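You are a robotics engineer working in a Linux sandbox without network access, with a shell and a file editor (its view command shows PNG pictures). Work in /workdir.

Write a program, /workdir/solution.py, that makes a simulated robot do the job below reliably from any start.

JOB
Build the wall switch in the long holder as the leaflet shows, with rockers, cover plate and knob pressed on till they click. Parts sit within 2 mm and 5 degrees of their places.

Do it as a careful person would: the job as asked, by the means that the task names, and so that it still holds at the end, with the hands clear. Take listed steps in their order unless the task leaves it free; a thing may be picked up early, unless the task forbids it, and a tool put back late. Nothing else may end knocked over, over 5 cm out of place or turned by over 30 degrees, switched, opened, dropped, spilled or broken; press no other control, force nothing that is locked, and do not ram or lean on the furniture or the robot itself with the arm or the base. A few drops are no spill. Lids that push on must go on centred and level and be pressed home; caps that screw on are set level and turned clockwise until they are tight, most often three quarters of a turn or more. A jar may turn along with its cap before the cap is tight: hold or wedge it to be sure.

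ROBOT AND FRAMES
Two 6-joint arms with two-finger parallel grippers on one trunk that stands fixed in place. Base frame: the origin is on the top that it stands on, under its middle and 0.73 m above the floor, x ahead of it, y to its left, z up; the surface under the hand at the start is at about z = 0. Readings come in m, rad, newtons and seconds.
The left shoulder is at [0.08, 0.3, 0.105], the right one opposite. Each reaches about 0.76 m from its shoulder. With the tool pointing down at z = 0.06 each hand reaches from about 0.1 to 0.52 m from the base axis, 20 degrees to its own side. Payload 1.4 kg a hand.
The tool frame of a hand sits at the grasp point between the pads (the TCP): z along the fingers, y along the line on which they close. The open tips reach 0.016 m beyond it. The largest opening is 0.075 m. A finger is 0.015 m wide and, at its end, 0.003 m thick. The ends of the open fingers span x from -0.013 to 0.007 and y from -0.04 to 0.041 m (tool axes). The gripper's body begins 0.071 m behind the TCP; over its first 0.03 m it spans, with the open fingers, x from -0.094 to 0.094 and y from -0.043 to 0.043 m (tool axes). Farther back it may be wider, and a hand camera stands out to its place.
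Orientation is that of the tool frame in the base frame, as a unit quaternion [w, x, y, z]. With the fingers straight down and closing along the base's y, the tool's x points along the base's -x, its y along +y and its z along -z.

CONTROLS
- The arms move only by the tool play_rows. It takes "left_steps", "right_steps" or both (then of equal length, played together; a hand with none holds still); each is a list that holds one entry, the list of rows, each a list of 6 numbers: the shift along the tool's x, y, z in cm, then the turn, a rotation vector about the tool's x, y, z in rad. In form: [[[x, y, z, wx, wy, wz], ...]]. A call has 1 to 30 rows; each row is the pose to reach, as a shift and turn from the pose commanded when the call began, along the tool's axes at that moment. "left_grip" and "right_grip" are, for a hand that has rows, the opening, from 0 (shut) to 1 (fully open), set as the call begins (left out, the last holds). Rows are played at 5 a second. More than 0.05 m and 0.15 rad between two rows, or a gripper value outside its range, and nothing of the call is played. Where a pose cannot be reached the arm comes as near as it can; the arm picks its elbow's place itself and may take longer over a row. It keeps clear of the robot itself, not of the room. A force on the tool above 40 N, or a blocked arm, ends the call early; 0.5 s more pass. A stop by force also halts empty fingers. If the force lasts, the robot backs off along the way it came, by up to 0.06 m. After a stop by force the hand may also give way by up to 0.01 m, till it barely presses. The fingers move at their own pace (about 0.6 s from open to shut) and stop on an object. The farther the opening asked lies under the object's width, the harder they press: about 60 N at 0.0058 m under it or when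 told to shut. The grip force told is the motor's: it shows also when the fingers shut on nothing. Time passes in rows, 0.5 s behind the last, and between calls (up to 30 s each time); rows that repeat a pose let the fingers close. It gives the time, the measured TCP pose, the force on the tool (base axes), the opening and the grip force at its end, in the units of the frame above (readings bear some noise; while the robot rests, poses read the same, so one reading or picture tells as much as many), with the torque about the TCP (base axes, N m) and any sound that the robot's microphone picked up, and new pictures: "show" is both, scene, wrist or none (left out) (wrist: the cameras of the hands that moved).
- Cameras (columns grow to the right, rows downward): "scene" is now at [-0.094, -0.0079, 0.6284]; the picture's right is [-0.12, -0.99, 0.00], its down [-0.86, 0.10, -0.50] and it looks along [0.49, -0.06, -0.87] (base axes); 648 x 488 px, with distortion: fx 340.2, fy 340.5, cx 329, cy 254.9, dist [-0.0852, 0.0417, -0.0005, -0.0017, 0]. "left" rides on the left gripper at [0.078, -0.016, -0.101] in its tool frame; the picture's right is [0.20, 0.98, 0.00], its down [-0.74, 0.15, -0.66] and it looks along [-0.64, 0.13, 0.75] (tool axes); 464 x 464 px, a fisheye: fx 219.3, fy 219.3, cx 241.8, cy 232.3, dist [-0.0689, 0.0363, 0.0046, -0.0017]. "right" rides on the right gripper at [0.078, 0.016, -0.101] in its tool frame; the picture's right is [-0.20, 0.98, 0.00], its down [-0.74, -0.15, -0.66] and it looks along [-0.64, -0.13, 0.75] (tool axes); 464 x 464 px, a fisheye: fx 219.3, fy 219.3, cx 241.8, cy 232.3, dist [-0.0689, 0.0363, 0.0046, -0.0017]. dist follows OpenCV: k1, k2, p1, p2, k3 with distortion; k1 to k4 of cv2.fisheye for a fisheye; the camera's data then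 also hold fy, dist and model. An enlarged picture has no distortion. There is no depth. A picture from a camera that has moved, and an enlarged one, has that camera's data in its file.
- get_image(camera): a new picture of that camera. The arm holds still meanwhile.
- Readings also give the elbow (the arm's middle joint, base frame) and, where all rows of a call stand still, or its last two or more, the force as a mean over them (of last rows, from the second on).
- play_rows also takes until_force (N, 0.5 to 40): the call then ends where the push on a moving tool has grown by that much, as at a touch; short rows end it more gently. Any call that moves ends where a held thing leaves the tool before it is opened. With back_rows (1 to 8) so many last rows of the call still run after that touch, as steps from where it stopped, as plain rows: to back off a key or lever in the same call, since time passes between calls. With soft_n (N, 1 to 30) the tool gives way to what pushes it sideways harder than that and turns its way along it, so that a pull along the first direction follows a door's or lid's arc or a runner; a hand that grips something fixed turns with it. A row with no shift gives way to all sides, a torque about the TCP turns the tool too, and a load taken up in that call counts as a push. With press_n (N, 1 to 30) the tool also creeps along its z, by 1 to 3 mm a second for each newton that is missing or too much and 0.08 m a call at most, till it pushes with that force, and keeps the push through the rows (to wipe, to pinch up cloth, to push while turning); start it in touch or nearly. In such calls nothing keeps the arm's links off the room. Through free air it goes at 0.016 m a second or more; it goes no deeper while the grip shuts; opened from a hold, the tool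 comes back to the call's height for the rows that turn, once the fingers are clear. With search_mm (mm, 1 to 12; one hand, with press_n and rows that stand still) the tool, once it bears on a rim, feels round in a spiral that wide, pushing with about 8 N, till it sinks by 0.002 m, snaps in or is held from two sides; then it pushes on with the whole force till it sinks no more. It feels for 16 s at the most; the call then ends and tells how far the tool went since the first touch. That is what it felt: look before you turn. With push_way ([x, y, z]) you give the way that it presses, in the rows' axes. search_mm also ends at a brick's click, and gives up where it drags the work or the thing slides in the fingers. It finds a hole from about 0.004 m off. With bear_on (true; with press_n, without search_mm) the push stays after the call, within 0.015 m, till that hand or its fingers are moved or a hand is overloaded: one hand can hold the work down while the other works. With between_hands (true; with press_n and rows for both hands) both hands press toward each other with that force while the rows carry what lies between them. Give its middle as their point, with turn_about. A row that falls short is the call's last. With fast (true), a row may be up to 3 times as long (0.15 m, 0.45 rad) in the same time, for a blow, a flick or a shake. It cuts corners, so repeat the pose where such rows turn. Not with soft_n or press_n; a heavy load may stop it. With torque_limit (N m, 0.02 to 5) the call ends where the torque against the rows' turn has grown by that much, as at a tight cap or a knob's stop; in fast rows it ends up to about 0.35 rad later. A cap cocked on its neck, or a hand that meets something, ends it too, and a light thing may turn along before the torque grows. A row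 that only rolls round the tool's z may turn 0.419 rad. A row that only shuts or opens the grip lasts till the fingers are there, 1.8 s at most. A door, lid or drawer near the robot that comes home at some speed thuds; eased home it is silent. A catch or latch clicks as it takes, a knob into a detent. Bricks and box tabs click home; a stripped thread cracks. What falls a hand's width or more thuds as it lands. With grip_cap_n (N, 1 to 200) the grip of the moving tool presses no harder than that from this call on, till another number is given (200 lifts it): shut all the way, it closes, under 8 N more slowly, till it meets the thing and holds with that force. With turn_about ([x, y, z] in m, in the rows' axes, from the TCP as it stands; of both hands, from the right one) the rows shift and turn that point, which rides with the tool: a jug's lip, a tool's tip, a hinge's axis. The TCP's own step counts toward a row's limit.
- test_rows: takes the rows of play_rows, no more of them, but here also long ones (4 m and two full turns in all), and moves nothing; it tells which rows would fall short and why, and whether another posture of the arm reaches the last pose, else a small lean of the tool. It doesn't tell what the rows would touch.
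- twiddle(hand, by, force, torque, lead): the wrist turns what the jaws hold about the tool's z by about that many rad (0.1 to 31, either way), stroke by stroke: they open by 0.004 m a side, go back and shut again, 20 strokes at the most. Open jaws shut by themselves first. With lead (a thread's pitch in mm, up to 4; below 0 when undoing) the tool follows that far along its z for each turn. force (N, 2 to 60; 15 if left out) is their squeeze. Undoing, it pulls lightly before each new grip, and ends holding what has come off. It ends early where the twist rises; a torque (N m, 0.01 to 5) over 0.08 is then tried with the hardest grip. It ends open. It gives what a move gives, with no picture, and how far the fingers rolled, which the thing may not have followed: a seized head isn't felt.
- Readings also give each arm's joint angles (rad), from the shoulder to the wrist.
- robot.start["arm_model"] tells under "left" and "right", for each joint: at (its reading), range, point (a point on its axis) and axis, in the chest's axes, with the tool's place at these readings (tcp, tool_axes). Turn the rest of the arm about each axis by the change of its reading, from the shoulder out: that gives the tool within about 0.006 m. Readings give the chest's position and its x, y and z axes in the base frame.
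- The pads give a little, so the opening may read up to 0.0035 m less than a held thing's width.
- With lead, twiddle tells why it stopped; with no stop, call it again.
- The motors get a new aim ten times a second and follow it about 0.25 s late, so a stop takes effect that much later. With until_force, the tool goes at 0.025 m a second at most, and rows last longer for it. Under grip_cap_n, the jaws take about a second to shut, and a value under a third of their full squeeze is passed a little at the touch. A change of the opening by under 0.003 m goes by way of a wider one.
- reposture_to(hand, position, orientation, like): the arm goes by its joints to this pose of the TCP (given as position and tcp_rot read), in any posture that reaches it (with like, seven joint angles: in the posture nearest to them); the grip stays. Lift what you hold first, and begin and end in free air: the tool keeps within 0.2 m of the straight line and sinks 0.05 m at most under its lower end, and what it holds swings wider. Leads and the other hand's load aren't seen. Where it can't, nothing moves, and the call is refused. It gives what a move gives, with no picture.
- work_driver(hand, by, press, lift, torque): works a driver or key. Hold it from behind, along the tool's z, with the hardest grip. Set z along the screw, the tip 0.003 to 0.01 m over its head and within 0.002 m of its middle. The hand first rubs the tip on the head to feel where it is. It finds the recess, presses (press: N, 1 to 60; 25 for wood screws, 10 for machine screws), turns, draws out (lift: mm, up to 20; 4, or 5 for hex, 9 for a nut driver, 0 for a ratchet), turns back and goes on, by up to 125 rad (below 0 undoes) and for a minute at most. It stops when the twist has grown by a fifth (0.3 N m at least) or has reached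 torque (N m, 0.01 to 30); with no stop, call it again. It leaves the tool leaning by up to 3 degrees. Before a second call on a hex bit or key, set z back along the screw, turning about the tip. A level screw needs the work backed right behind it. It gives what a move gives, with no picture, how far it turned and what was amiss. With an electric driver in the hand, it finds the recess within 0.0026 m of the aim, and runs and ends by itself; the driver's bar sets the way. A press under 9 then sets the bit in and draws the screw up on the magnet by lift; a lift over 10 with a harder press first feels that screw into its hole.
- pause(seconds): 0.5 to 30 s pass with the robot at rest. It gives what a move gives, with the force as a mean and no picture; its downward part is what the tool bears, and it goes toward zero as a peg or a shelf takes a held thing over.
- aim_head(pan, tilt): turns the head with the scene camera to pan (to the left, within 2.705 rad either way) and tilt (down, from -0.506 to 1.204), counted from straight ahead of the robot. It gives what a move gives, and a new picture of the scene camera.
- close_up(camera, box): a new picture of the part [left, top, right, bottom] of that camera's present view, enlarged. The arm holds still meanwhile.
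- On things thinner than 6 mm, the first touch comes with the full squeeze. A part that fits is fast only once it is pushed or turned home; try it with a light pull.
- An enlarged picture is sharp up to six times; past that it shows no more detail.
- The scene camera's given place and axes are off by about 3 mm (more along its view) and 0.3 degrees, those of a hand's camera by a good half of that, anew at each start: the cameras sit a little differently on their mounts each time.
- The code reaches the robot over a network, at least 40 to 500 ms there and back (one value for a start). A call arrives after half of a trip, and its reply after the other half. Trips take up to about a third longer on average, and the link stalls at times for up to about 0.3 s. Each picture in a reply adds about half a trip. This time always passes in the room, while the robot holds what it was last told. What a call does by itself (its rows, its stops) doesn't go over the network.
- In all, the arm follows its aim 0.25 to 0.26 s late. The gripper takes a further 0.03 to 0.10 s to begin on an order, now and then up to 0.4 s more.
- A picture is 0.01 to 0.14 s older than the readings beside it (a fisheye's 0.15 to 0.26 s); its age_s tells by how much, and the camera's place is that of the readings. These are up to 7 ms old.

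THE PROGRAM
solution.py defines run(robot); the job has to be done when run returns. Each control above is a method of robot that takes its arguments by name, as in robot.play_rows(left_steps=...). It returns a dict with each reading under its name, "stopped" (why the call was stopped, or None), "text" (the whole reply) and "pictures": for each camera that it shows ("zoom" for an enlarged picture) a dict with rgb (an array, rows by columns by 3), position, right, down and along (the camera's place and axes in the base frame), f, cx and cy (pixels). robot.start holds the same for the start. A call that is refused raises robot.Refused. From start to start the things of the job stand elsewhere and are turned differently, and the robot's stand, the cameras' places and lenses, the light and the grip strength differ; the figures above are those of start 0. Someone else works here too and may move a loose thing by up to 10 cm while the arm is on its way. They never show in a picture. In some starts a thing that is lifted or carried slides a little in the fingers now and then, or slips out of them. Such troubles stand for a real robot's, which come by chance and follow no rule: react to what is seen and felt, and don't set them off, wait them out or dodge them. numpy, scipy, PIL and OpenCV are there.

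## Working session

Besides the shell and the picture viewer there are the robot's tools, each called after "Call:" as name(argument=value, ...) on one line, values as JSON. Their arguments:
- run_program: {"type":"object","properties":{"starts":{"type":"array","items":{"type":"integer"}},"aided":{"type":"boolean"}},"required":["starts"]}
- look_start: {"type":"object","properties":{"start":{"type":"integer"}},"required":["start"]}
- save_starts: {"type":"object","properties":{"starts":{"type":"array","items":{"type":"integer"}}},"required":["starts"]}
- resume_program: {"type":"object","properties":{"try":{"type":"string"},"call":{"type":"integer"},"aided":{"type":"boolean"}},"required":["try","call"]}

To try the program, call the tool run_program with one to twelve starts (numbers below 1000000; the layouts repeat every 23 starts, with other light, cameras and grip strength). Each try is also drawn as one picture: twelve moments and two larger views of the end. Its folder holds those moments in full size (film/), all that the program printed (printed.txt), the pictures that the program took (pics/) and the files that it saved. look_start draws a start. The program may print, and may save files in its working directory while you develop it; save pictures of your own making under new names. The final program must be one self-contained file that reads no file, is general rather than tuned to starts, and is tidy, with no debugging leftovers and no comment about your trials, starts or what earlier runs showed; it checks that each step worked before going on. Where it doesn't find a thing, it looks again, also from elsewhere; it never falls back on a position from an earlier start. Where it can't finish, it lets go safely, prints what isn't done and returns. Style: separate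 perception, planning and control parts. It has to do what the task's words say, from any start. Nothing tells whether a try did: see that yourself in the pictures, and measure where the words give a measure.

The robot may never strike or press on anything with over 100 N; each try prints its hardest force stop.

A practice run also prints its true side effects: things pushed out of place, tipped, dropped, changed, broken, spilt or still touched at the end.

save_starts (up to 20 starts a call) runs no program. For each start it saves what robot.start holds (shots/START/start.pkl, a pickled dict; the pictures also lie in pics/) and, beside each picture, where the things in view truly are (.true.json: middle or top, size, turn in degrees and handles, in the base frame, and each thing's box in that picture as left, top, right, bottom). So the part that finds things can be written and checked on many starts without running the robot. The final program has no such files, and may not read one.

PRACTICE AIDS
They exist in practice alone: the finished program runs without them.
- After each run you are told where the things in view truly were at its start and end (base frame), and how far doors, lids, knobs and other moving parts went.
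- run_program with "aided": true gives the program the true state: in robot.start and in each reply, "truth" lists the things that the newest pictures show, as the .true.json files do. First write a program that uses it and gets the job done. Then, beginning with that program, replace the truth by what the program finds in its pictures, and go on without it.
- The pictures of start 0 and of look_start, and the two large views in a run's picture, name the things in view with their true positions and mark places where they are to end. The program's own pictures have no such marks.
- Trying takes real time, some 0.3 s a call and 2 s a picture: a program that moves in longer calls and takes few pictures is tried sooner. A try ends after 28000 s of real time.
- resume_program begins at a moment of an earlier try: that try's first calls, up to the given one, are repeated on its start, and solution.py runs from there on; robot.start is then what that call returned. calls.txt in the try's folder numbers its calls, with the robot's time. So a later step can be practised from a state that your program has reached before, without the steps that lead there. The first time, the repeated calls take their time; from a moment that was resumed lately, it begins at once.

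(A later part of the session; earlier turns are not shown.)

Call:
run_program(starts=[55,82,83,84,85,86,87,88,89,90,91,94])

```text
start 55: the program ran to its end; ended at 601 s after 349 calls; force stops 0; side effects: none; picture: runs/025_start55/film.png
truly, at the start (base frame, m): switch frame middle [0.289, 0.336, 0.006], turned 148.0 degrees; switch body middle [0.439, 0.032, 0.01], turned 63.0 degrees; contact slider middle [0.432, -0.246, 0.006], turned 178.0 degrees; switch body middle [0.095, -0.058, 0.01], turned 16.0 degrees; contact slider middle [0.393, -0.082, 0.006], turned 179.0 degrees; switch body middle [0.171, -0.173, 0.01], turned -119.0 degrees; contact slider middle [0.186, -0.101, 0.006], turned -100.0 degrees; dimmer module middle [0.19, -0.03, 0.015], turned 0.0 degrees; red rocker middle [0.453, 0.17, 0.006], turned 142.0 degrees; white rocker middle [0.393, 0.144, 0.006], turned 164.0 degrees; white rocker middle [0.207, 0.056, 0.006], turned 6.0 degrees; cover plate middle [0.168, 0.176, 0.004], turned 142.0 degrees; dimmer knob middle [0.26, -0.094, 0.008], turned 7.0 degrees; contact deck middle [0.37, -0.32, 0.008], turned -85.0 degrees; contact deck middle [0.465, -0.32, 0.008], turned -96.0 degrees; contact deck middle [0.275, -0.32, 0.008], turned -93.0 degrees
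truly, at the end (base frame, m): switch frame middle [0.315, 0.145, 0.017], turned 90.0 degrees; switch body middle [0.315, 0.158, 0.024], turned -90.0 degrees; contact slider middle [0.316, 0.158, 0.034], turned -180.0 degrees; dimmer module middle [0.316, 0.108, 0.029], turned 90.0 degrees; red rocker middle [0.316, 0.183, 0.039], turned 90.0 degrees; white rocker middle [0.315, 0.158, 0.039], turned 90.0 degrees; white rocker middle [0.316, 0.133, 0.039], turned -90.0 degrees; cover plate middle [0.315, 0.145, 0.027], turned 90.0 degrees; dimmer knob middle [0.316, 0.108, 0.042], turned 68.0 degrees; rear plate middle [0.275, -0.44, 0.041], turned -86.0 degrees; contact deck middle [0.275, -0.32, 0.008], turned -93.0 degrees; front plate middle [0.37, -0.44, 0.009], turned -95.0 degrees; contact deck middle [0.37, -0.32, 0.008], turned -85.0 degrees; marking plate middle [0.465, -0.44, 0.004], turned -83.0 degrees; contact deck middle [0.465, -0.32, 0.008], turned -96.0 degrees; flat spindle middle [0.455, -0.73, 0.048], turned -90.0 degrees
contact slider: the contact slider has shifted too far in the fingers
The wall switch is built.

start 82: the program ran to its end; ended at 654 s after 341 calls; force stops 0; side effects: none; picture: runs/025_start82/film.png
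truly, at the start (base frame, m): switch frame middle [0.24, 0.355, 0.006], turned 24.0 degrees; switch body middle [0.213, 0.079, 0.01], turned 15.0 degrees; contact slider middle [0.229, 0.144, 0.006], turned 131.0 degrees; switch body middle [0.218, -0.019, 0.01], turned -167.0 degrees; contact slider middle [0.216, -0.109, 0.006], turned -149.0 degrees; switch body middle [0.413, -0.282, 0.01], turned 60.0 degrees; contact slider middle [0.301, -0.176, 0.006], turned -96.0 degrees; dimmer module middle [0.132, -0.124, 0.015], turned -171.0 degrees; red rocker middle [0.319, -0.27, 0.006], turned 64.0 degrees; white rocker middle [0.359, 0.223, 0.006], turned 147.0 degrees; white rocker middle [0.213, -0.246, 0.006], turned 73.0 degrees; cover plate middle [0.387, 0.335, 0.004], turned 82.0 degrees; dimmer knob middle [0.414, 0.111, 0.008], turned 103.0 degrees; contact deck middle [0.37, -0.37, 0.008], turned -85.0 degrees; contact deck middle [0.465, -0.37, 0.008], turned -96.0 degrees; wall switch leaflet middle [0.562, 0.204, 0.133], turned -92.0 degrees
truly, at the end (base frame, m): switch frame middle [0.315, 0.095, 0.017], turned -90.0 degrees; switch body middle [0.315, 0.108, 0.024], turned -90.0 degrees; dimmer module middle [0.315, 0.057, 0.029], turned 90.0 degrees; red rocker middle [0.315, 0.132, 0.039], turned 89.0 degrees; white rocker middle [0.315, 0.108, 0.039], turned 91.0 degrees; white rocker middle [0.315, 0.083, 0.039], turned 91.0 degrees; cover plate middle [0.315, 0.095, 0.027], turned 90.0 degrees; dimmer knob middle [0.315, 0.057, 0.042], turned 132.0 degrees; rear plate middle [0.275, -0.49, 0.041], turned -86.0 degrees; contact deck middle [0.275, -0.37, 0.008], turned -93.0 degrees; front plate middle [0.37, -0.49, 0.009], turned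 -95.0 degrees; contact deck middle [0.37, -0.37, 0.008], turned -85.0 degrees; marking plate middle [0.465, -0.49, 0.004], turned -83.0 degrees; contact deck middle [0.465, -0.37, 0.008], turned -96.0 degrees
The wall switch is built.

start 83: the program ran to its end; ended at 578 s after 332 calls; force stops 0; side effects: none; picture: runs/025_start83/film.png
truly, at the start (base frame, m): switch frame middle [0.263, 0.203, 0.006], turned -89.0 degrees; switch body middle [0.186, 0.166, 0.01], turned 57.0 degrees; contact slider middle [0.174, 0.064, 0.006], turned 159.0 degrees; switch body middle [0.18, -0.047, 0.01], turned -23.0 degrees; contact slider middle [0.219, 0.013, 0.006], turned -44.0 degrees; switch body middle [0.291, -0.136, 0.01], turned -55.0 degrees; contact slider middle [0.439, -0.25, 0.006], turned -97.0 degrees; dimmer module middle [0.328, -0.208, 0.015], turned 138.0 degrees; red rocker middle [0.44, -0.082, 0.006], turned -32.0 degrees; white rocker middle [0.366, -0.146, 0.006], turned -152.0 degrees; white rocker middle [0.346, -0.287, 0.006], turned 100.0 degrees; cover plate middle [0.384, 0.154, 0.004], turned -26.0 degrees; dimmer knob middle [0.177, 0.022, 0.008], turned 99.0 degrees; contact deck middle [0.37, -0.47, 0.008], turned -85.0 degrees; contact deck middle [0.465, -0.47, 0.008], turned -96.0 degrees; contact deck middle [0.275, -0.47, 0.008], turned -93.0 degrees
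truly, at the end (base frame, m): switch frame middle [0.315, -0.005, 0.017], turned -90.0 degrees; switch body middle [0.316, -0.017, 0.024], turned 90.0 degrees; dimmer module middle [0.316, -0.042, 0.029], turned -90.0 degrees; red rocker middle [0.315, 0.033, 0.039], turned 89.0 degrees; white rocker middle [0.316, 0.008, 0.039], turned -91.0 degrees; white rocker middle [0.316, -0.017, 0.039], turned -90.0 degrees; cover plate middle [0.315, -0.005, 0.027], turned -90.0 degrees; dimmer knob middle [0.316, -0.042, 0.042], turned 8.0 degrees; contact deck middle [0.275, -0.47, 0.008], turned -93.0 degrees; rear plate middle [0.275, -0.59, 0.041], turned -86.0 degrees; contact deck middle [0.37, -0.47, 0.008], turned -85.0 degrees; front plate middle [0.37, -0.59, 0.009], turned -95.0 degrees; contact deck middle [0.465, -0.47, 0.008], turned -96.0 degrees; marking plate middle [0.465, -0.59, 0.004], turned -83.0 degrees
The wall switch is built.

start 84: the program ran to its end; ended at 618 s after 362 calls; force stops 0; side effects: none; picture: runs/025_start84/film.png
truly, at the start (base frame, m): switch frame middle [0.187, 0.405, 0.006], turned 31.0 degrees; switch body middle [0.186, 0.127, 0.01], turned 78.0 degrees; contact slider middle [0.198, 0.318, 0.006], turned 3.0 degrees; switch body middle [0.145, -0.13, 0.01], turned -87.0 degrees; contact slider middle [0.249, 0.05, 0.006], turned -156.0 degrees; switch body middle [0.434, 0.247, 0.01], turned 93.0 degrees; contact slider middle [0.171, -0.066, 0.006], turned -100.0 degrees; dimmer module middle [0.452, -0.105, 0.015], turned 113.0 degrees; red rocker middle [0.352, 0.003, 0.006], turned 2.0 degrees; white rocker middle [0.356, 0.072, 0.006], turned 91.0 degrees; white rocker middle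 [0.429, 0.095, 0.006], turned -160.0 degrees; cover plate middle [0.364, 0.413, 0.004], turned 101.0 degrees; dimmer knob middle [0.289, -0.119, 0.008], turned -3.0 degrees; contact deck middle [0.37, -0.27, 0.008], turned -85.0 degrees; contact deck middle [0.465, -0.27, 0.008], turned -96.0 degrees; front plate middle [0.37, -0.39, 0.009], turned -95.0 degrees
truly, at the end (base frame, m): switch frame middle [0.315, 0.195, 0.017], turned 90.0 degrees; switch body middle [0.315, 0.208, 0.024], turned -90.0 degrees; switch body middle [0.314, 0.233, 0.024], turned -90.0 degrees; dimmer module middle [0.315, 0.158, 0.029], turned 90.0 degrees; red rocker middle [0.314, 0.233, 0.039], turned 90.0 degrees; white rocker middle [0.315, 0.208, 0.039], turned -91.0 degrees; white rocker middle [0.314, 0.182, 0.039], turned 90.0 degrees; cover plate middle [0.315, 0.195, 0.027], turned -90.0 degrees; dimmer knob middle [0.315, 0.158, 0.042], turned 87.0 degrees; rear plate middle [0.275, -0.39, 0.041], turned -86.0 degrees; contact deck middle [0.275, -0.27, 0.008], turned -93.0 degrees; front plate middle [0.37, -0.39, 0.009], turned -95.0 degrees; contact deck middle [0.37, -0.27, 0.008], turned -85.0 degrees; marking plate middle [0.465, -0.39, 0.004], turned -83.0 degrees; flat spindle middle [0.455, -0.68, 0.048], turned -90.0 degrees
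switch frame: the switch frame is not where it was seen
The wall switch is built.

start 85: the program ran to its end; ended at 1122 s after 486 calls; force stops 0; side effects: none; picture: runs/025_start85/film.png
truly, at the start (base frame, m): switch frame middle [0.198, 0.376, 0.006], turned 89.0 degrees; switch body middle [0.142, 0.22, 0.01], turned -111.0 degrees; contact slider middle [0.281, 0.062, 0.006], turned -43.0 degrees; switch body middle [0.38, -0.181, 0.01], turned 150.0 degrees; contact slider middle [0.33, 0.056, 0.006], turned -93.0 degrees; switch body middle [0.098, -0.034, 0.01], turned 53.0 degrees; contact slider middle [0.279, 0.349, 0.006], turned -14.0 degrees; dimmer module middle [0.219, -0.122, 0.015], turned -88.0 degrees; red rocker middle [0.098, 0.094, 0.006], turned 141.0 degrees; white rocker middle [0.27, -0.186, 0.006], turned 82.0 degrees; white rocker middle [0.18, 0.153, 0.006], turned -108.0 degrees; cover plate middle [0.294, 0.525, 0.004], turned -95.0 degrees; dimmer knob middle [0.425, 0.052, 0.008], turned -112.0 degrees; contact deck middle [0.37, -0.27, 0.008], turned -85.0 degrees; contact deck middle [0.465, -0.27, 0.008], turned -96.0 degrees; front plate middle [0.37, -0.39, 0.009], turned -95.0 degrees
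truly, at the end (base frame, m): switch frame middle [0.315, 0.195, 0.017], turned 90.0 degrees; contact slider middle [0.314, 0.183, 0.034], turned -180.0 degrees; contact slider middle [0.314, 0.207, 0.034], turned 1.0 degrees; contact slider middle [0.315, 0.232, 0.034], turned 0.0 degrees; dimmer module middle [0.315, 0.158, 0.029], turned -90.0 degrees; red rocker middle [0.315, 0.232, 0.039], turned -91.0 degrees; white rocker middle [0.315, 0.183, 0.039], turned 89.0 degrees; white rocker middle [0.314, 0.207, 0.039], turned 90.0 degrees; cover plate middle [0.315, 0.195, 0.027], turned -90.0 degrees; dimmer knob middle [0.315, 0.158, 0.042], turned -111.0 degrees; rear plate middle [0.275, -0.39, 0.041], turned -86.0 degrees; contact deck middle [0.275, -0.27, 0.008], turned -93.0 degrees; front plate middle [0.37, -0.39, 0.009], turned -95.0 degrees; contact deck middle [0.37, -0.27, 0.008], turned -85.0 degrees; marking plate middle [0.465, -0.39, 0.004], turned -83.0 degrees; flat spindle middle [0.455, -0.68, 0.048], turned -90.0 degrees
cover plate: the cover plate cannot be made out in the fingers
cover plate: the left arm was stopped: stopped in row 1 (left hand): the held thing left the tool; the commanded pose is now the measured one
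cover plate: the cover plate is not where it was seen
The wall switch is built.

start 86: the program ran to its end; ended at 640 s after 340 calls; force stops 0; side effects: none; picture: runs/025_start86/film.png
truly, at the start (base frame, m): switch frame middle [0.301, 0.341, 0.006], turned 83.0 degrees; switch body middle [0.173, -0.08, 0.01], turned 131.0 degrees; contact slider middle [0.373, 0.006, 0.006], turned -42.0 degrees; switch body middle [0.302, -0.154, 0.01], turned -27.0 degrees; contact slider middle [0.409, -0.207, 0.006], turned -82.0 degrees; switch body middle [0.432, -0.152, 0.01], turned 62.0 degrees; contact slider middle [0.419, 0.053, 0.006], turned -90.0 degrees; dimmer module middle [0.403, 0.116, 0.015], turned -178.0 degrees; red rocker middle [0.232, -0.037, 0.006], turned -170.0 degrees; white rocker middle [0.194, -0.138, 0.006], turned -5.0 degrees; white rocker middle [0.431, -0.039, 0.006], turned -60.0 degrees; cover plate middle [0.196, 0.198, 0.004], turned 67.0 degrees; dimmer knob middle [0.356, -0.119, 0.008], turned 139.0 degrees; contact deck middle [0.37, -0.32, 0.008], turned -85.0 degrees; contact deck middle [0.465, -0.32, 0.008], turned -96.0 degrees; contact deck middle [0.275, -0.32, 0.008], turned -93.0 degrees
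truly, at the end (base frame, m): switch frame middle [0.315, 0.145, 0.017], turned 90.0 degrees; contact slider middle [0.315, 0.183, 0.034], turned -180.0 degrees; switch body middle [0.315, 0.133, 0.024], turned 90.0 degrees; contact slider middle [0.315, 0.158, 0.034], turned -180.0 degrees; dimmer module middle [0.315, 0.108, 0.029], turned 90.0 degrees; red rocker middle [0.315, 0.183, 0.039], turned 90.0 degrees; white rocker middle [0.315, 0.158, 0.039], turned -90.0 degrees; white rocker middle [0.315, 0.133, 0.039], turned -90.0 degrees; cover plate middle [0.315, 0.145, 0.027], turned 90.0 degrees; dimmer knob middle [0.315, 0.108, 0.042], turned -71.0 degrees; rear plate middle [0.275, -0.44, 0.041], turned -86.0 degrees; contact deck middle [0.275, -0.32, 0.008], turned -93.0 degrees; front plate middle [0.37, -0.44, 0.009], turned -95.0 degrees; contact deck middle [0.37, -0.32, 0.008], turned -85.0 degrees; marking plate middle [0.465, -0.44, 0.004], turned -83.0 degrees; contact deck middle [0.465, -0.32, 0.008], turned -96.0 degrees
The wall switch is built.

start 87: the program ran to its end; ended at 909 s after 407 calls; force stops 0; side effects: none; picture: runs/025_start87/film.png
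truly, at the start (base frame, m): switch frame middle [0.223, 0.241, 0.006], turned 102.0 degrees; switch body middle [0.322, -0.193, 0.01], turned 160.0 degrees; contact slider middle [0.399, -0.204, 0.006], turned 52.0 degrees; switch body middle [0.184, 0.117, 0.01], turned 117.0 degrees; contact slider middle [0.367, -0.36, 0.006], turned 146.0 degrees; switch body middle [0.207, -0.315, 0.01], turned 35.0 degrees; contact slider middle [0.113, -0.036, 0.006], turned 52.0 degrees; dimmer module middle [0.473, -0.384, 0.015], turned -99.0 degrees; red rocker middle [0.404, -0.092, 0.006], turned -29.0 degrees; white rocker middle [0.227, -0.237, 0.006], turned -52.0 degrees; white rocker middle [0.363, -0.287, 0.006], turned 69.0 degrees; cover plate middle [0.371, 0.304, 0.004], turned -172.0 degrees; dimmer knob middle [0.239, 0.089, 0.008], turned 114.0 degrees; contact deck middle [0.37, -0.47, 0.008], turned -85.0 degrees; contact deck middle [0.465, -0.47, 0.008], turned -96.0 degrees; contact deck middle [0.275, -0.47, 0.008], turned -93.0 degrees
truly, at the end (base frame, m): switch frame middle [0.315, -0.005, 0.017], turned 90.0 degrees; switch body middle [0.314, -0.017, 0.024], turned 90.0 degrees; dimmer module middle [0.314, -0.042, 0.029], turned -90.0 degrees; red rocker middle [0.315, 0.032, 0.039], turned 90.0 degrees; white rocker middle [0.315, 0.008, 0.039], turned 89.0 degrees; white rocker middle [0.314, -0.017, 0.039], turned -91.0 degrees; cover plate middle [0.315, -0.005, 0.027], turned 89.0 degrees; dimmer knob middle [0.314, -0.042, 0.042], turned -126.0 degrees; contact deck middle [0.275, -0.47, 0.008], turned -93.0 degrees; rear plate middle [0.275, -0.59, 0.041], turned -86.0 degrees; contact deck middle [0.37, -0.47, 0.008], turned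 -85.0 degrees; front plate middle [0.37, -0.59, 0.009], turned -95.0 degrees; contact deck middle [0.465, -0.47, 0.008], turned -96.0 degrees; marking plate middle [0.465, -0.59, 0.004], turned -83.0 degrees
switch frame: the left arm was stopped: stopped in row 10 (left hand): the held thing left the tool; the commanded pose is now the measured one
The wall switch is built.

start 88: the program ran to its end; ended at 834 s after 475 calls; force stops 0; side effects: none; picture: runs/025_start88/film.png
truly, at the start (base frame, m): switch frame middle [0.2, 0.485, 0.006], turned -31.0 degrees; switch body middle [0.45, 0.246, 0.01], turned -140.0 degrees; contact slider middle [0.104, -0.013, 0.006], turned 21.0 degrees; switch body middle [0.567, -0.103, 0.01], turned -123.0 degrees; contact slider middle [0.224, 0.139, 0.006], turned -84.0 degrees; switch body middle [0.45, 0.128, 0.01], turned -24.0 degrees; contact slider middle [0.327, -0.177, 0.006], turned -146.0 degrees; dimmer module middle [0.111, 0.039, 0.015], turned -124.0 degrees; red rocker middle [0.206, 0.291, 0.006], turned -100.0 degrees; white rocker middle [0.33, 0.02, 0.006], turned 72.0 degrees; white rocker middle [0.399, 0.232, 0.006], turned 8.0 degrees; cover plate middle [0.355, 0.505, 0.004], turned -133.0 degrees; dimmer knob middle [0.226, -0.087, 0.008], turned 173.0 degrees; contact deck middle [0.37, -0.27, 0.008], turned -85.0 degrees; contact deck middle [0.465, -0.27, 0.008], turned -96.0 degrees; front plate middle [0.37, -0.39, 0.009], turned -95.0 degrees
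truly, at the end (base frame, m): switch frame middle [0.315, 0.195, 0.017], turned 90.0 degrees; switch body middle [0.314, 0.233, 0.024], turned -90.0 degrees; switch body middle [0.315, 0.183, 0.024], turned 90.0 degrees; switch body middle [0.314, 0.208, 0.024], turned -90.0 degrees; dimmer module middle [0.315, 0.158, 0.029], turned -90.0 degrees; red rocker middle [0.314, 0.233, 0.039], turned 90.0 degrees; white rocker middle [0.315, 0.183, 0.039], turned 90.0 degrees; white rocker middle [0.314, 0.208, 0.039], turned 90.0 degrees; cover plate middle [0.315, 0.195, 0.027], turned -90.0 degrees; dimmer knob middle [0.315, 0.158, 0.042], turned -96.0 degrees; rear plate middle [0.275, -0.39, 0.041], turned -86.0 degrees; contact deck middle [0.275, -0.27, 0.008], turned -93.0 degrees; front plate middle [0.37, -0.39, 0.009], turned -95.0 degrees; contact deck middle [0.37, -0.27, 0.008], turned -85.0 degrees; marking plate middle [0.465, -0.39, 0.004], turned -83.0 degrees; flat spindle middle [0.455, -0.68, 0.048], turned -90.0 degrees
contact slider: the holder cannot be made out from the hand
white rocker: the holder cannot be made out from the hand
white rocker: the holder cannot be made out from the hand
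white rocker: the white rocker is not where it was seen
The wall switch is built.

start 89: the program ran to its end; ended at 680 s after 392 calls; force stops 0; side effects: none; picture: runs/025_start89/film.png
truly, at the start (base frame, m): switch frame middle [0.161, 0.079, 0.006], turned -7.0 degrees; switch body middle [0.2, -0.166, 0.01], turned -163.0 degrees; contact slider middle [0.406, 0.175, 0.006], turned -173.0 degrees; switch body middle [0.35, -0.054, 0.01], turned 27.0 degrees; contact slider middle [0.426, 0.027, 0.006], turned 73.0 degrees; switch body middle [0.432, -0.202, 0.01], turned 49.0 degrees; contact slider middle [0.353, -0.219, 0.006], turned -158.0 degrees; dimmer module middle [0.253, -0.058, 0.015], turned 11.0 degrees; red rocker middle [0.149, -0.211, 0.006], turned 16.0 degrees; white rocker middle [0.118, -0.009, 0.006], turned 65.0 degrees; white rocker middle [0.42, 0.127, 0.006], turned -57.0 degrees; cover plate middle [0.353, 0.303, 0.004], turned 147.0 degrees; dimmer knob middle [0.178, -0.005, 0.008], turned 100.0 degrees; contact deck middle [0.37, -0.37, 0.008], turned -85.0 degrees; contact deck middle [0.465, -0.37, 0.008], turned -96.0 degrees; contact deck middle [0.275, -0.37, 0.008], turned -93.0 degrees
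truly, at the end (base frame, m): switch frame middle [0.315, 0.095, 0.017], turned -90.0 degrees; contact slider middle [0.316, 0.132, 0.034], turned -180.0 degrees; contact slider middle [0.316, 0.108, 0.034], turned 0.0 degrees; switch body middle [0.316, 0.108, 0.024], turned 90.0 degrees; dimmer module middle [0.316, 0.057, 0.029], turned 90.0 degrees; red rocker middle [0.315, 0.132, 0.039], turned 90.0 degrees; white rocker middle [0.316, 0.083, 0.039], turned 90.0 degrees; white rocker middle [0.316, 0.108, 0.039], turned -90.0 degrees; cover plate middle [0.315, 0.095, 0.027], turned 90.0 degrees; dimmer knob middle [0.316, 0.057, 0.042], turned -170.0 degrees; rear plate middle [0.275, -0.49, 0.041], turned -86.0 degrees; contact deck middle [0.275, -0.37, 0.008], turned -93.0 degrees; front plate middle [0.37, -0.49, 0.009], turned -95.0 degrees; contact deck middle [0.37, -0.37, 0.008], turned -85.0 degrees; marking plate middle [0.465, -0.49, 0.004], turned -83.0 degrees; contact deck middle [0.465, -0.37, 0.008], turned -96.0 degrees
switch frame: the switch frame is not where it was seen
The wall switch is built.

start 90: the program ran to its end; ended at 636 s after 373 calls; force stops 0; side effects: none; picture: runs/025_start90/film.png
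truly, at the start (base frame, m): switch frame middle [0.093, 0.093, 0.006], turned -179.0 degrees; switch body middle [0.452, -0.449, 0.01], turned 79.0 degrees; contact slider middle [0.155, -0.044, 0.006], turned -99.0 degrees; switch body middle [0.175, -0.441, 0.01], turned -145.0 degrees; switch body middle [0.214, -0.014, 0.01], turned -145.0 degrees; contact slider middle [0.409, -0.327, 0.006], turned -72.0 degrees; dimmer module middle [0.299, -0.371, 0.015], turned 8.0 degrees; red rocker middle [0.317, -0.252, 0.006], turned 85.0 degrees; white rocker middle [0.243, -0.209, 0.006], turned -158.0 degrees; white rocker middle [0.16, -0.217, 0.006], turned -138.0 degrees; cover plate middle [0.374, 0.183, 0.004], turned -135.0 degrees; dimmer knob middle [0.205, -0.135, 0.008], turned -27.0 degrees; wall switch leaflet middle [0.568, -0.122, 0.133], turned -85.0 degrees; contact deck middle [0.37, -0.57, 0.008], turned -85.0 degrees; contact deck middle [0.465, -0.57, 0.008], turned -96.0 degrees; contact deck middle [0.275, -0.57, 0.008], turned -93.0 degrees
truly, at the end (base frame, m): switch frame middle [0.315, -0.105, 0.017], turned -90.0 degrees; switch body middle [0.315, -0.118, 0.024], turned -90.0 degrees; dimmer module middle [0.315, -0.143, 0.029], turned 91.0 degrees; red rocker middle [0.315, -0.068, 0.039], turned -91.0 degrees; white rocker middle [0.315, -0.093, 0.039], turned -91.0 degrees; white rocker middle [0.315, -0.118, 0.039], turned -90.0 degrees; cover plate middle [0.315, -0.105, 0.027], turned 90.0 degrees; dimmer knob middle [0.315, -0.143, 0.042], turned 125.0 degrees; contact deck middle [0.275, -0.57, 0.008], turned -93.0 degrees; rear plate middle [0.275, -0.69, 0.041], turned -86.0 degrees; contact deck middle [0.37,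 -0.57, 0.008], turned -85.0 degrees; front plate middle [0.37, -0.69, 0.009], turned -95.0 degrees; contact deck middle [0.465, -0.57, 0.008], turned -96.0 degrees; marking plate middle [0.465, -0.69, 0.004], turned -83.0 degrees
switch body: the switch body is not where it was seen
The wall switch is built.

start 91: the program ran to its end; ended at 626 s after 377 calls; force stops 0; side effects: none; picture: runs/025_start91/film.png
truly, at the start (base frame, m): switch frame middle [0.232, 0.34, 0.006], turned -25.0 degrees; switch body middle [0.205, 0.082, 0.01], turned 16.0 degrees; contact slider middle [0.203, 0.011, 0.006], turned 76.0 degrees; switch body middle [0.107, 0.055, 0.01], turned -71.0 degrees; contact slider middle [0.315, 0.008, 0.006], turned -155.0 degrees; switch body middle [0.527, -0.075, 0.01], turned -104.0 degrees; contact slider middle [0.347, -0.086, 0.006], turned 33.0 degrees; dimmer module middle [0.171, 0.142, 0.015], turned -159.0 degrees; red rocker middle [0.292, -0.201, 0.006], turned -105.0 degrees; white rocker middle [0.283, -0.092, 0.006], turned -108.0 degrees; white rocker middle [0.445, 0.017, 0.006], turned 170.0 degrees; cover plate middle [0.385, 0.419, 0.004], turned -52.0 degrees; dimmer knob middle [0.1, -0.117, 0.008], turned -3.0 degrees; contact deck middle [0.37, -0.32, 0.008], turned -85.0 degrees; contact deck middle [0.465, -0.32, 0.008], turned -96.0 degrees; contact deck middle [0.275, -0.32, 0.008], turned -93.0 degrees
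truly, at the end (base frame, m): switch frame middle [0.315, 0.145, 0.017], turned -90.0 degrees; switch body middle [0.316, 0.158, 0.024], turned -90.0 degrees; contact slider middle [0.316, 0.183, 0.034], turned 0.0 degrees; switch body middle [0.316, 0.133, 0.024], turned -90.0 degrees; dimmer module middle [0.316, 0.108, 0.029], turned 90.0 degrees; red rocker middle [0.316, 0.183, 0.039], turned -90.0 degrees; white rocker middle [0.316, 0.158, 0.039], turned -91.0 degrees; white rocker middle [0.316, 0.133, 0.039], turned 90.0 degrees; cover plate middle [0.315, 0.145, 0.027], turned -90.0 degrees; dimmer knob middle [0.316, 0.108, 0.042], turned 88.0 degrees; rear plate middle [0.275, -0.44, 0.041], turned -86.0 degrees; contact deck middle [0.275, -0.32, 0.008], turned -93.0 degrees; front plate middle [0.37, -0.44, 0.009], turned -95.0 degrees; contact deck middle [0.37, -0.32, 0.008], turned -85.0 degrees; marking plate middle [0.465, -0.44, 0.004], turned -83.0 degrees; contact deck middle [0.465, -0.32, 0.008], turned -96.0 degrees
The wall switch is built.

start 94: the program ran to its end; ended at 851 s after 419 calls; force stops 0; side effects: none; picture: runs/025_start94/film.png
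truly, at the start (base frame, m): switch frame middle [0.103, -0.114, 0.006], turned -41.0 degrees; switch body middle [0.323, -0.282, 0.01], turned 151.0 degrees; contact slider middle [0.4, -0.037, 0.006], turned 165.0 degrees; switch body middle [0.472, -0.478, 0.01], turned -82.0 degrees; contact slider middle [0.169, -0.28, 0.006], turned -164.0 degrees; switch body middle [0.295, -0.481, 0.01], turned 28.0 degrees; contact slider middle [0.487, -0.134, 0.006], turned 108.0 degrees; dimmer module middle [0.544, -0.181, 0.015], turned -81.0 degrees; red rocker middle [0.412, -0.117, 0.006], turned -35.0 degrees; white rocker middle [0.614, -0.282, 0.006], turned 84.0 degrees; white rocker middle [0.451, -0.276, 0.006], turned 38.0 degrees; cover plate middle [0.181, 0.049, 0.004], turned -75.0 degrees; dimmer knob middle [0.156, -0.224, 0.008], turned 21.0 degrees; wall switch leaflet middle [0.493, 0.077, 0.133], turned -48.0 degrees; contact deck middle [0.598, -0.491, 0.008], turned -48.0 degrees; contact deck middle [0.665, -0.424, 0.008], turned -40.0 degrees
truly, at the end (base frame, m): switch frame middle [0.297, -0.134, 0.017], turned -45.0 degrees; contact slider middle [0.271, -0.108, 0.034], turned -135.0 degrees; switch body middle [0.306, -0.143, 0.024], turned 135.0 degrees; switch body middle [0.271, -0.108, 0.024], turned -45.0 degrees; contact slider middle [0.288, -0.126, 0.034], turned -134.0 degrees; dimmer module middle [0.324, -0.161, 0.029], turned 135.0 degrees; red rocker middle [0.271, -0.108, 0.039], turned 135.0 degrees; white rocker middle [0.306, -0.143, 0.039], turned 135.0 degrees; white rocker middle [0.288, -0.125, 0.039], turned 135.0 degrees; cover plate middle [0.297, -0.134, 0.027], turned -45.0 degrees; dimmer knob middle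 [0.324, -0.161, 0.042], turned 157.0 degrees; wall switch leaflet middle [0.493, 0.077, 0.133], turned -48.0 degrees
switch body: the right arm was stopped: stopped in row 4 (right hand): the held thing left the tool; the commanded pose is now the measured one
The wall switch is built.
```

```bash
cd /workdir; ls; wc -l src/*.py; cat dev/lg.sh; ls runs | tail -15; cat dev/build.py
```

```text
dev
pics
runs
shots
snap
solution.py
src
start0
    28 src/00_head.py
   131 src/10_geometry.py
   117 src/20_shape.py
   179 src/25_kit.py
    66 src/27_hand.py
   222 src/30_view.py
   115 src/40_detect.py
   127 src/42_tumbled.py
    67 src/45_estimate.py
    81 src/50_kinematics.py
   123 src/55_steps.py
   328 src/57_plan.py
   233 src/60_arm.py
   102 src/65_scout.py
   390 src/70_fitter.py
  2309 total
# lg.sh run from to
awk -v a=$2 -v b=$3 '$1>=a && $1<=b' /workdir/runs/$1/log.txt | cut -d' ' -f1,3- | sed -E 's/ +/ /g; s/\[ /[/g; s/ \]/]/g; s/\.( |\])/\1/g; s/-0( |\])/0\1/g; s/([ [-])0\./\1./g' | cut -c1-${4:-200}
024_start79
024_start80
024_start81
025_start55
025_start82
025_start83
025_start84
025_start85
025_start86
025_start87
025_start88
025_start89
025_start90
025_start91
025_start94
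"""python build.py [final|debug] -> solution.py"""
import glob,sys
parts=[open(f).read().strip('\n') for f in sorted(glob.glob('/workdir/src/*.py'))]
text='\n\n\n'.join(parts)+'\n'
mode=sys.argv[1] if len(sys.argv)>1 else 'debug'
if mode!='final':
    text+=f'\n\nimport sys; sys.path.insert(0,"/workdir/dev")\nexec(compile(open("/workdir/dev/hooks.py").read(),"hooks.py","exec"))\nOPT={dict(a.split("=",1) for a in sys.argv[2:])!r}\n'
open('/workdir/solution.py','w').write(text); print(mode,text.count('\n'),'lines')
```

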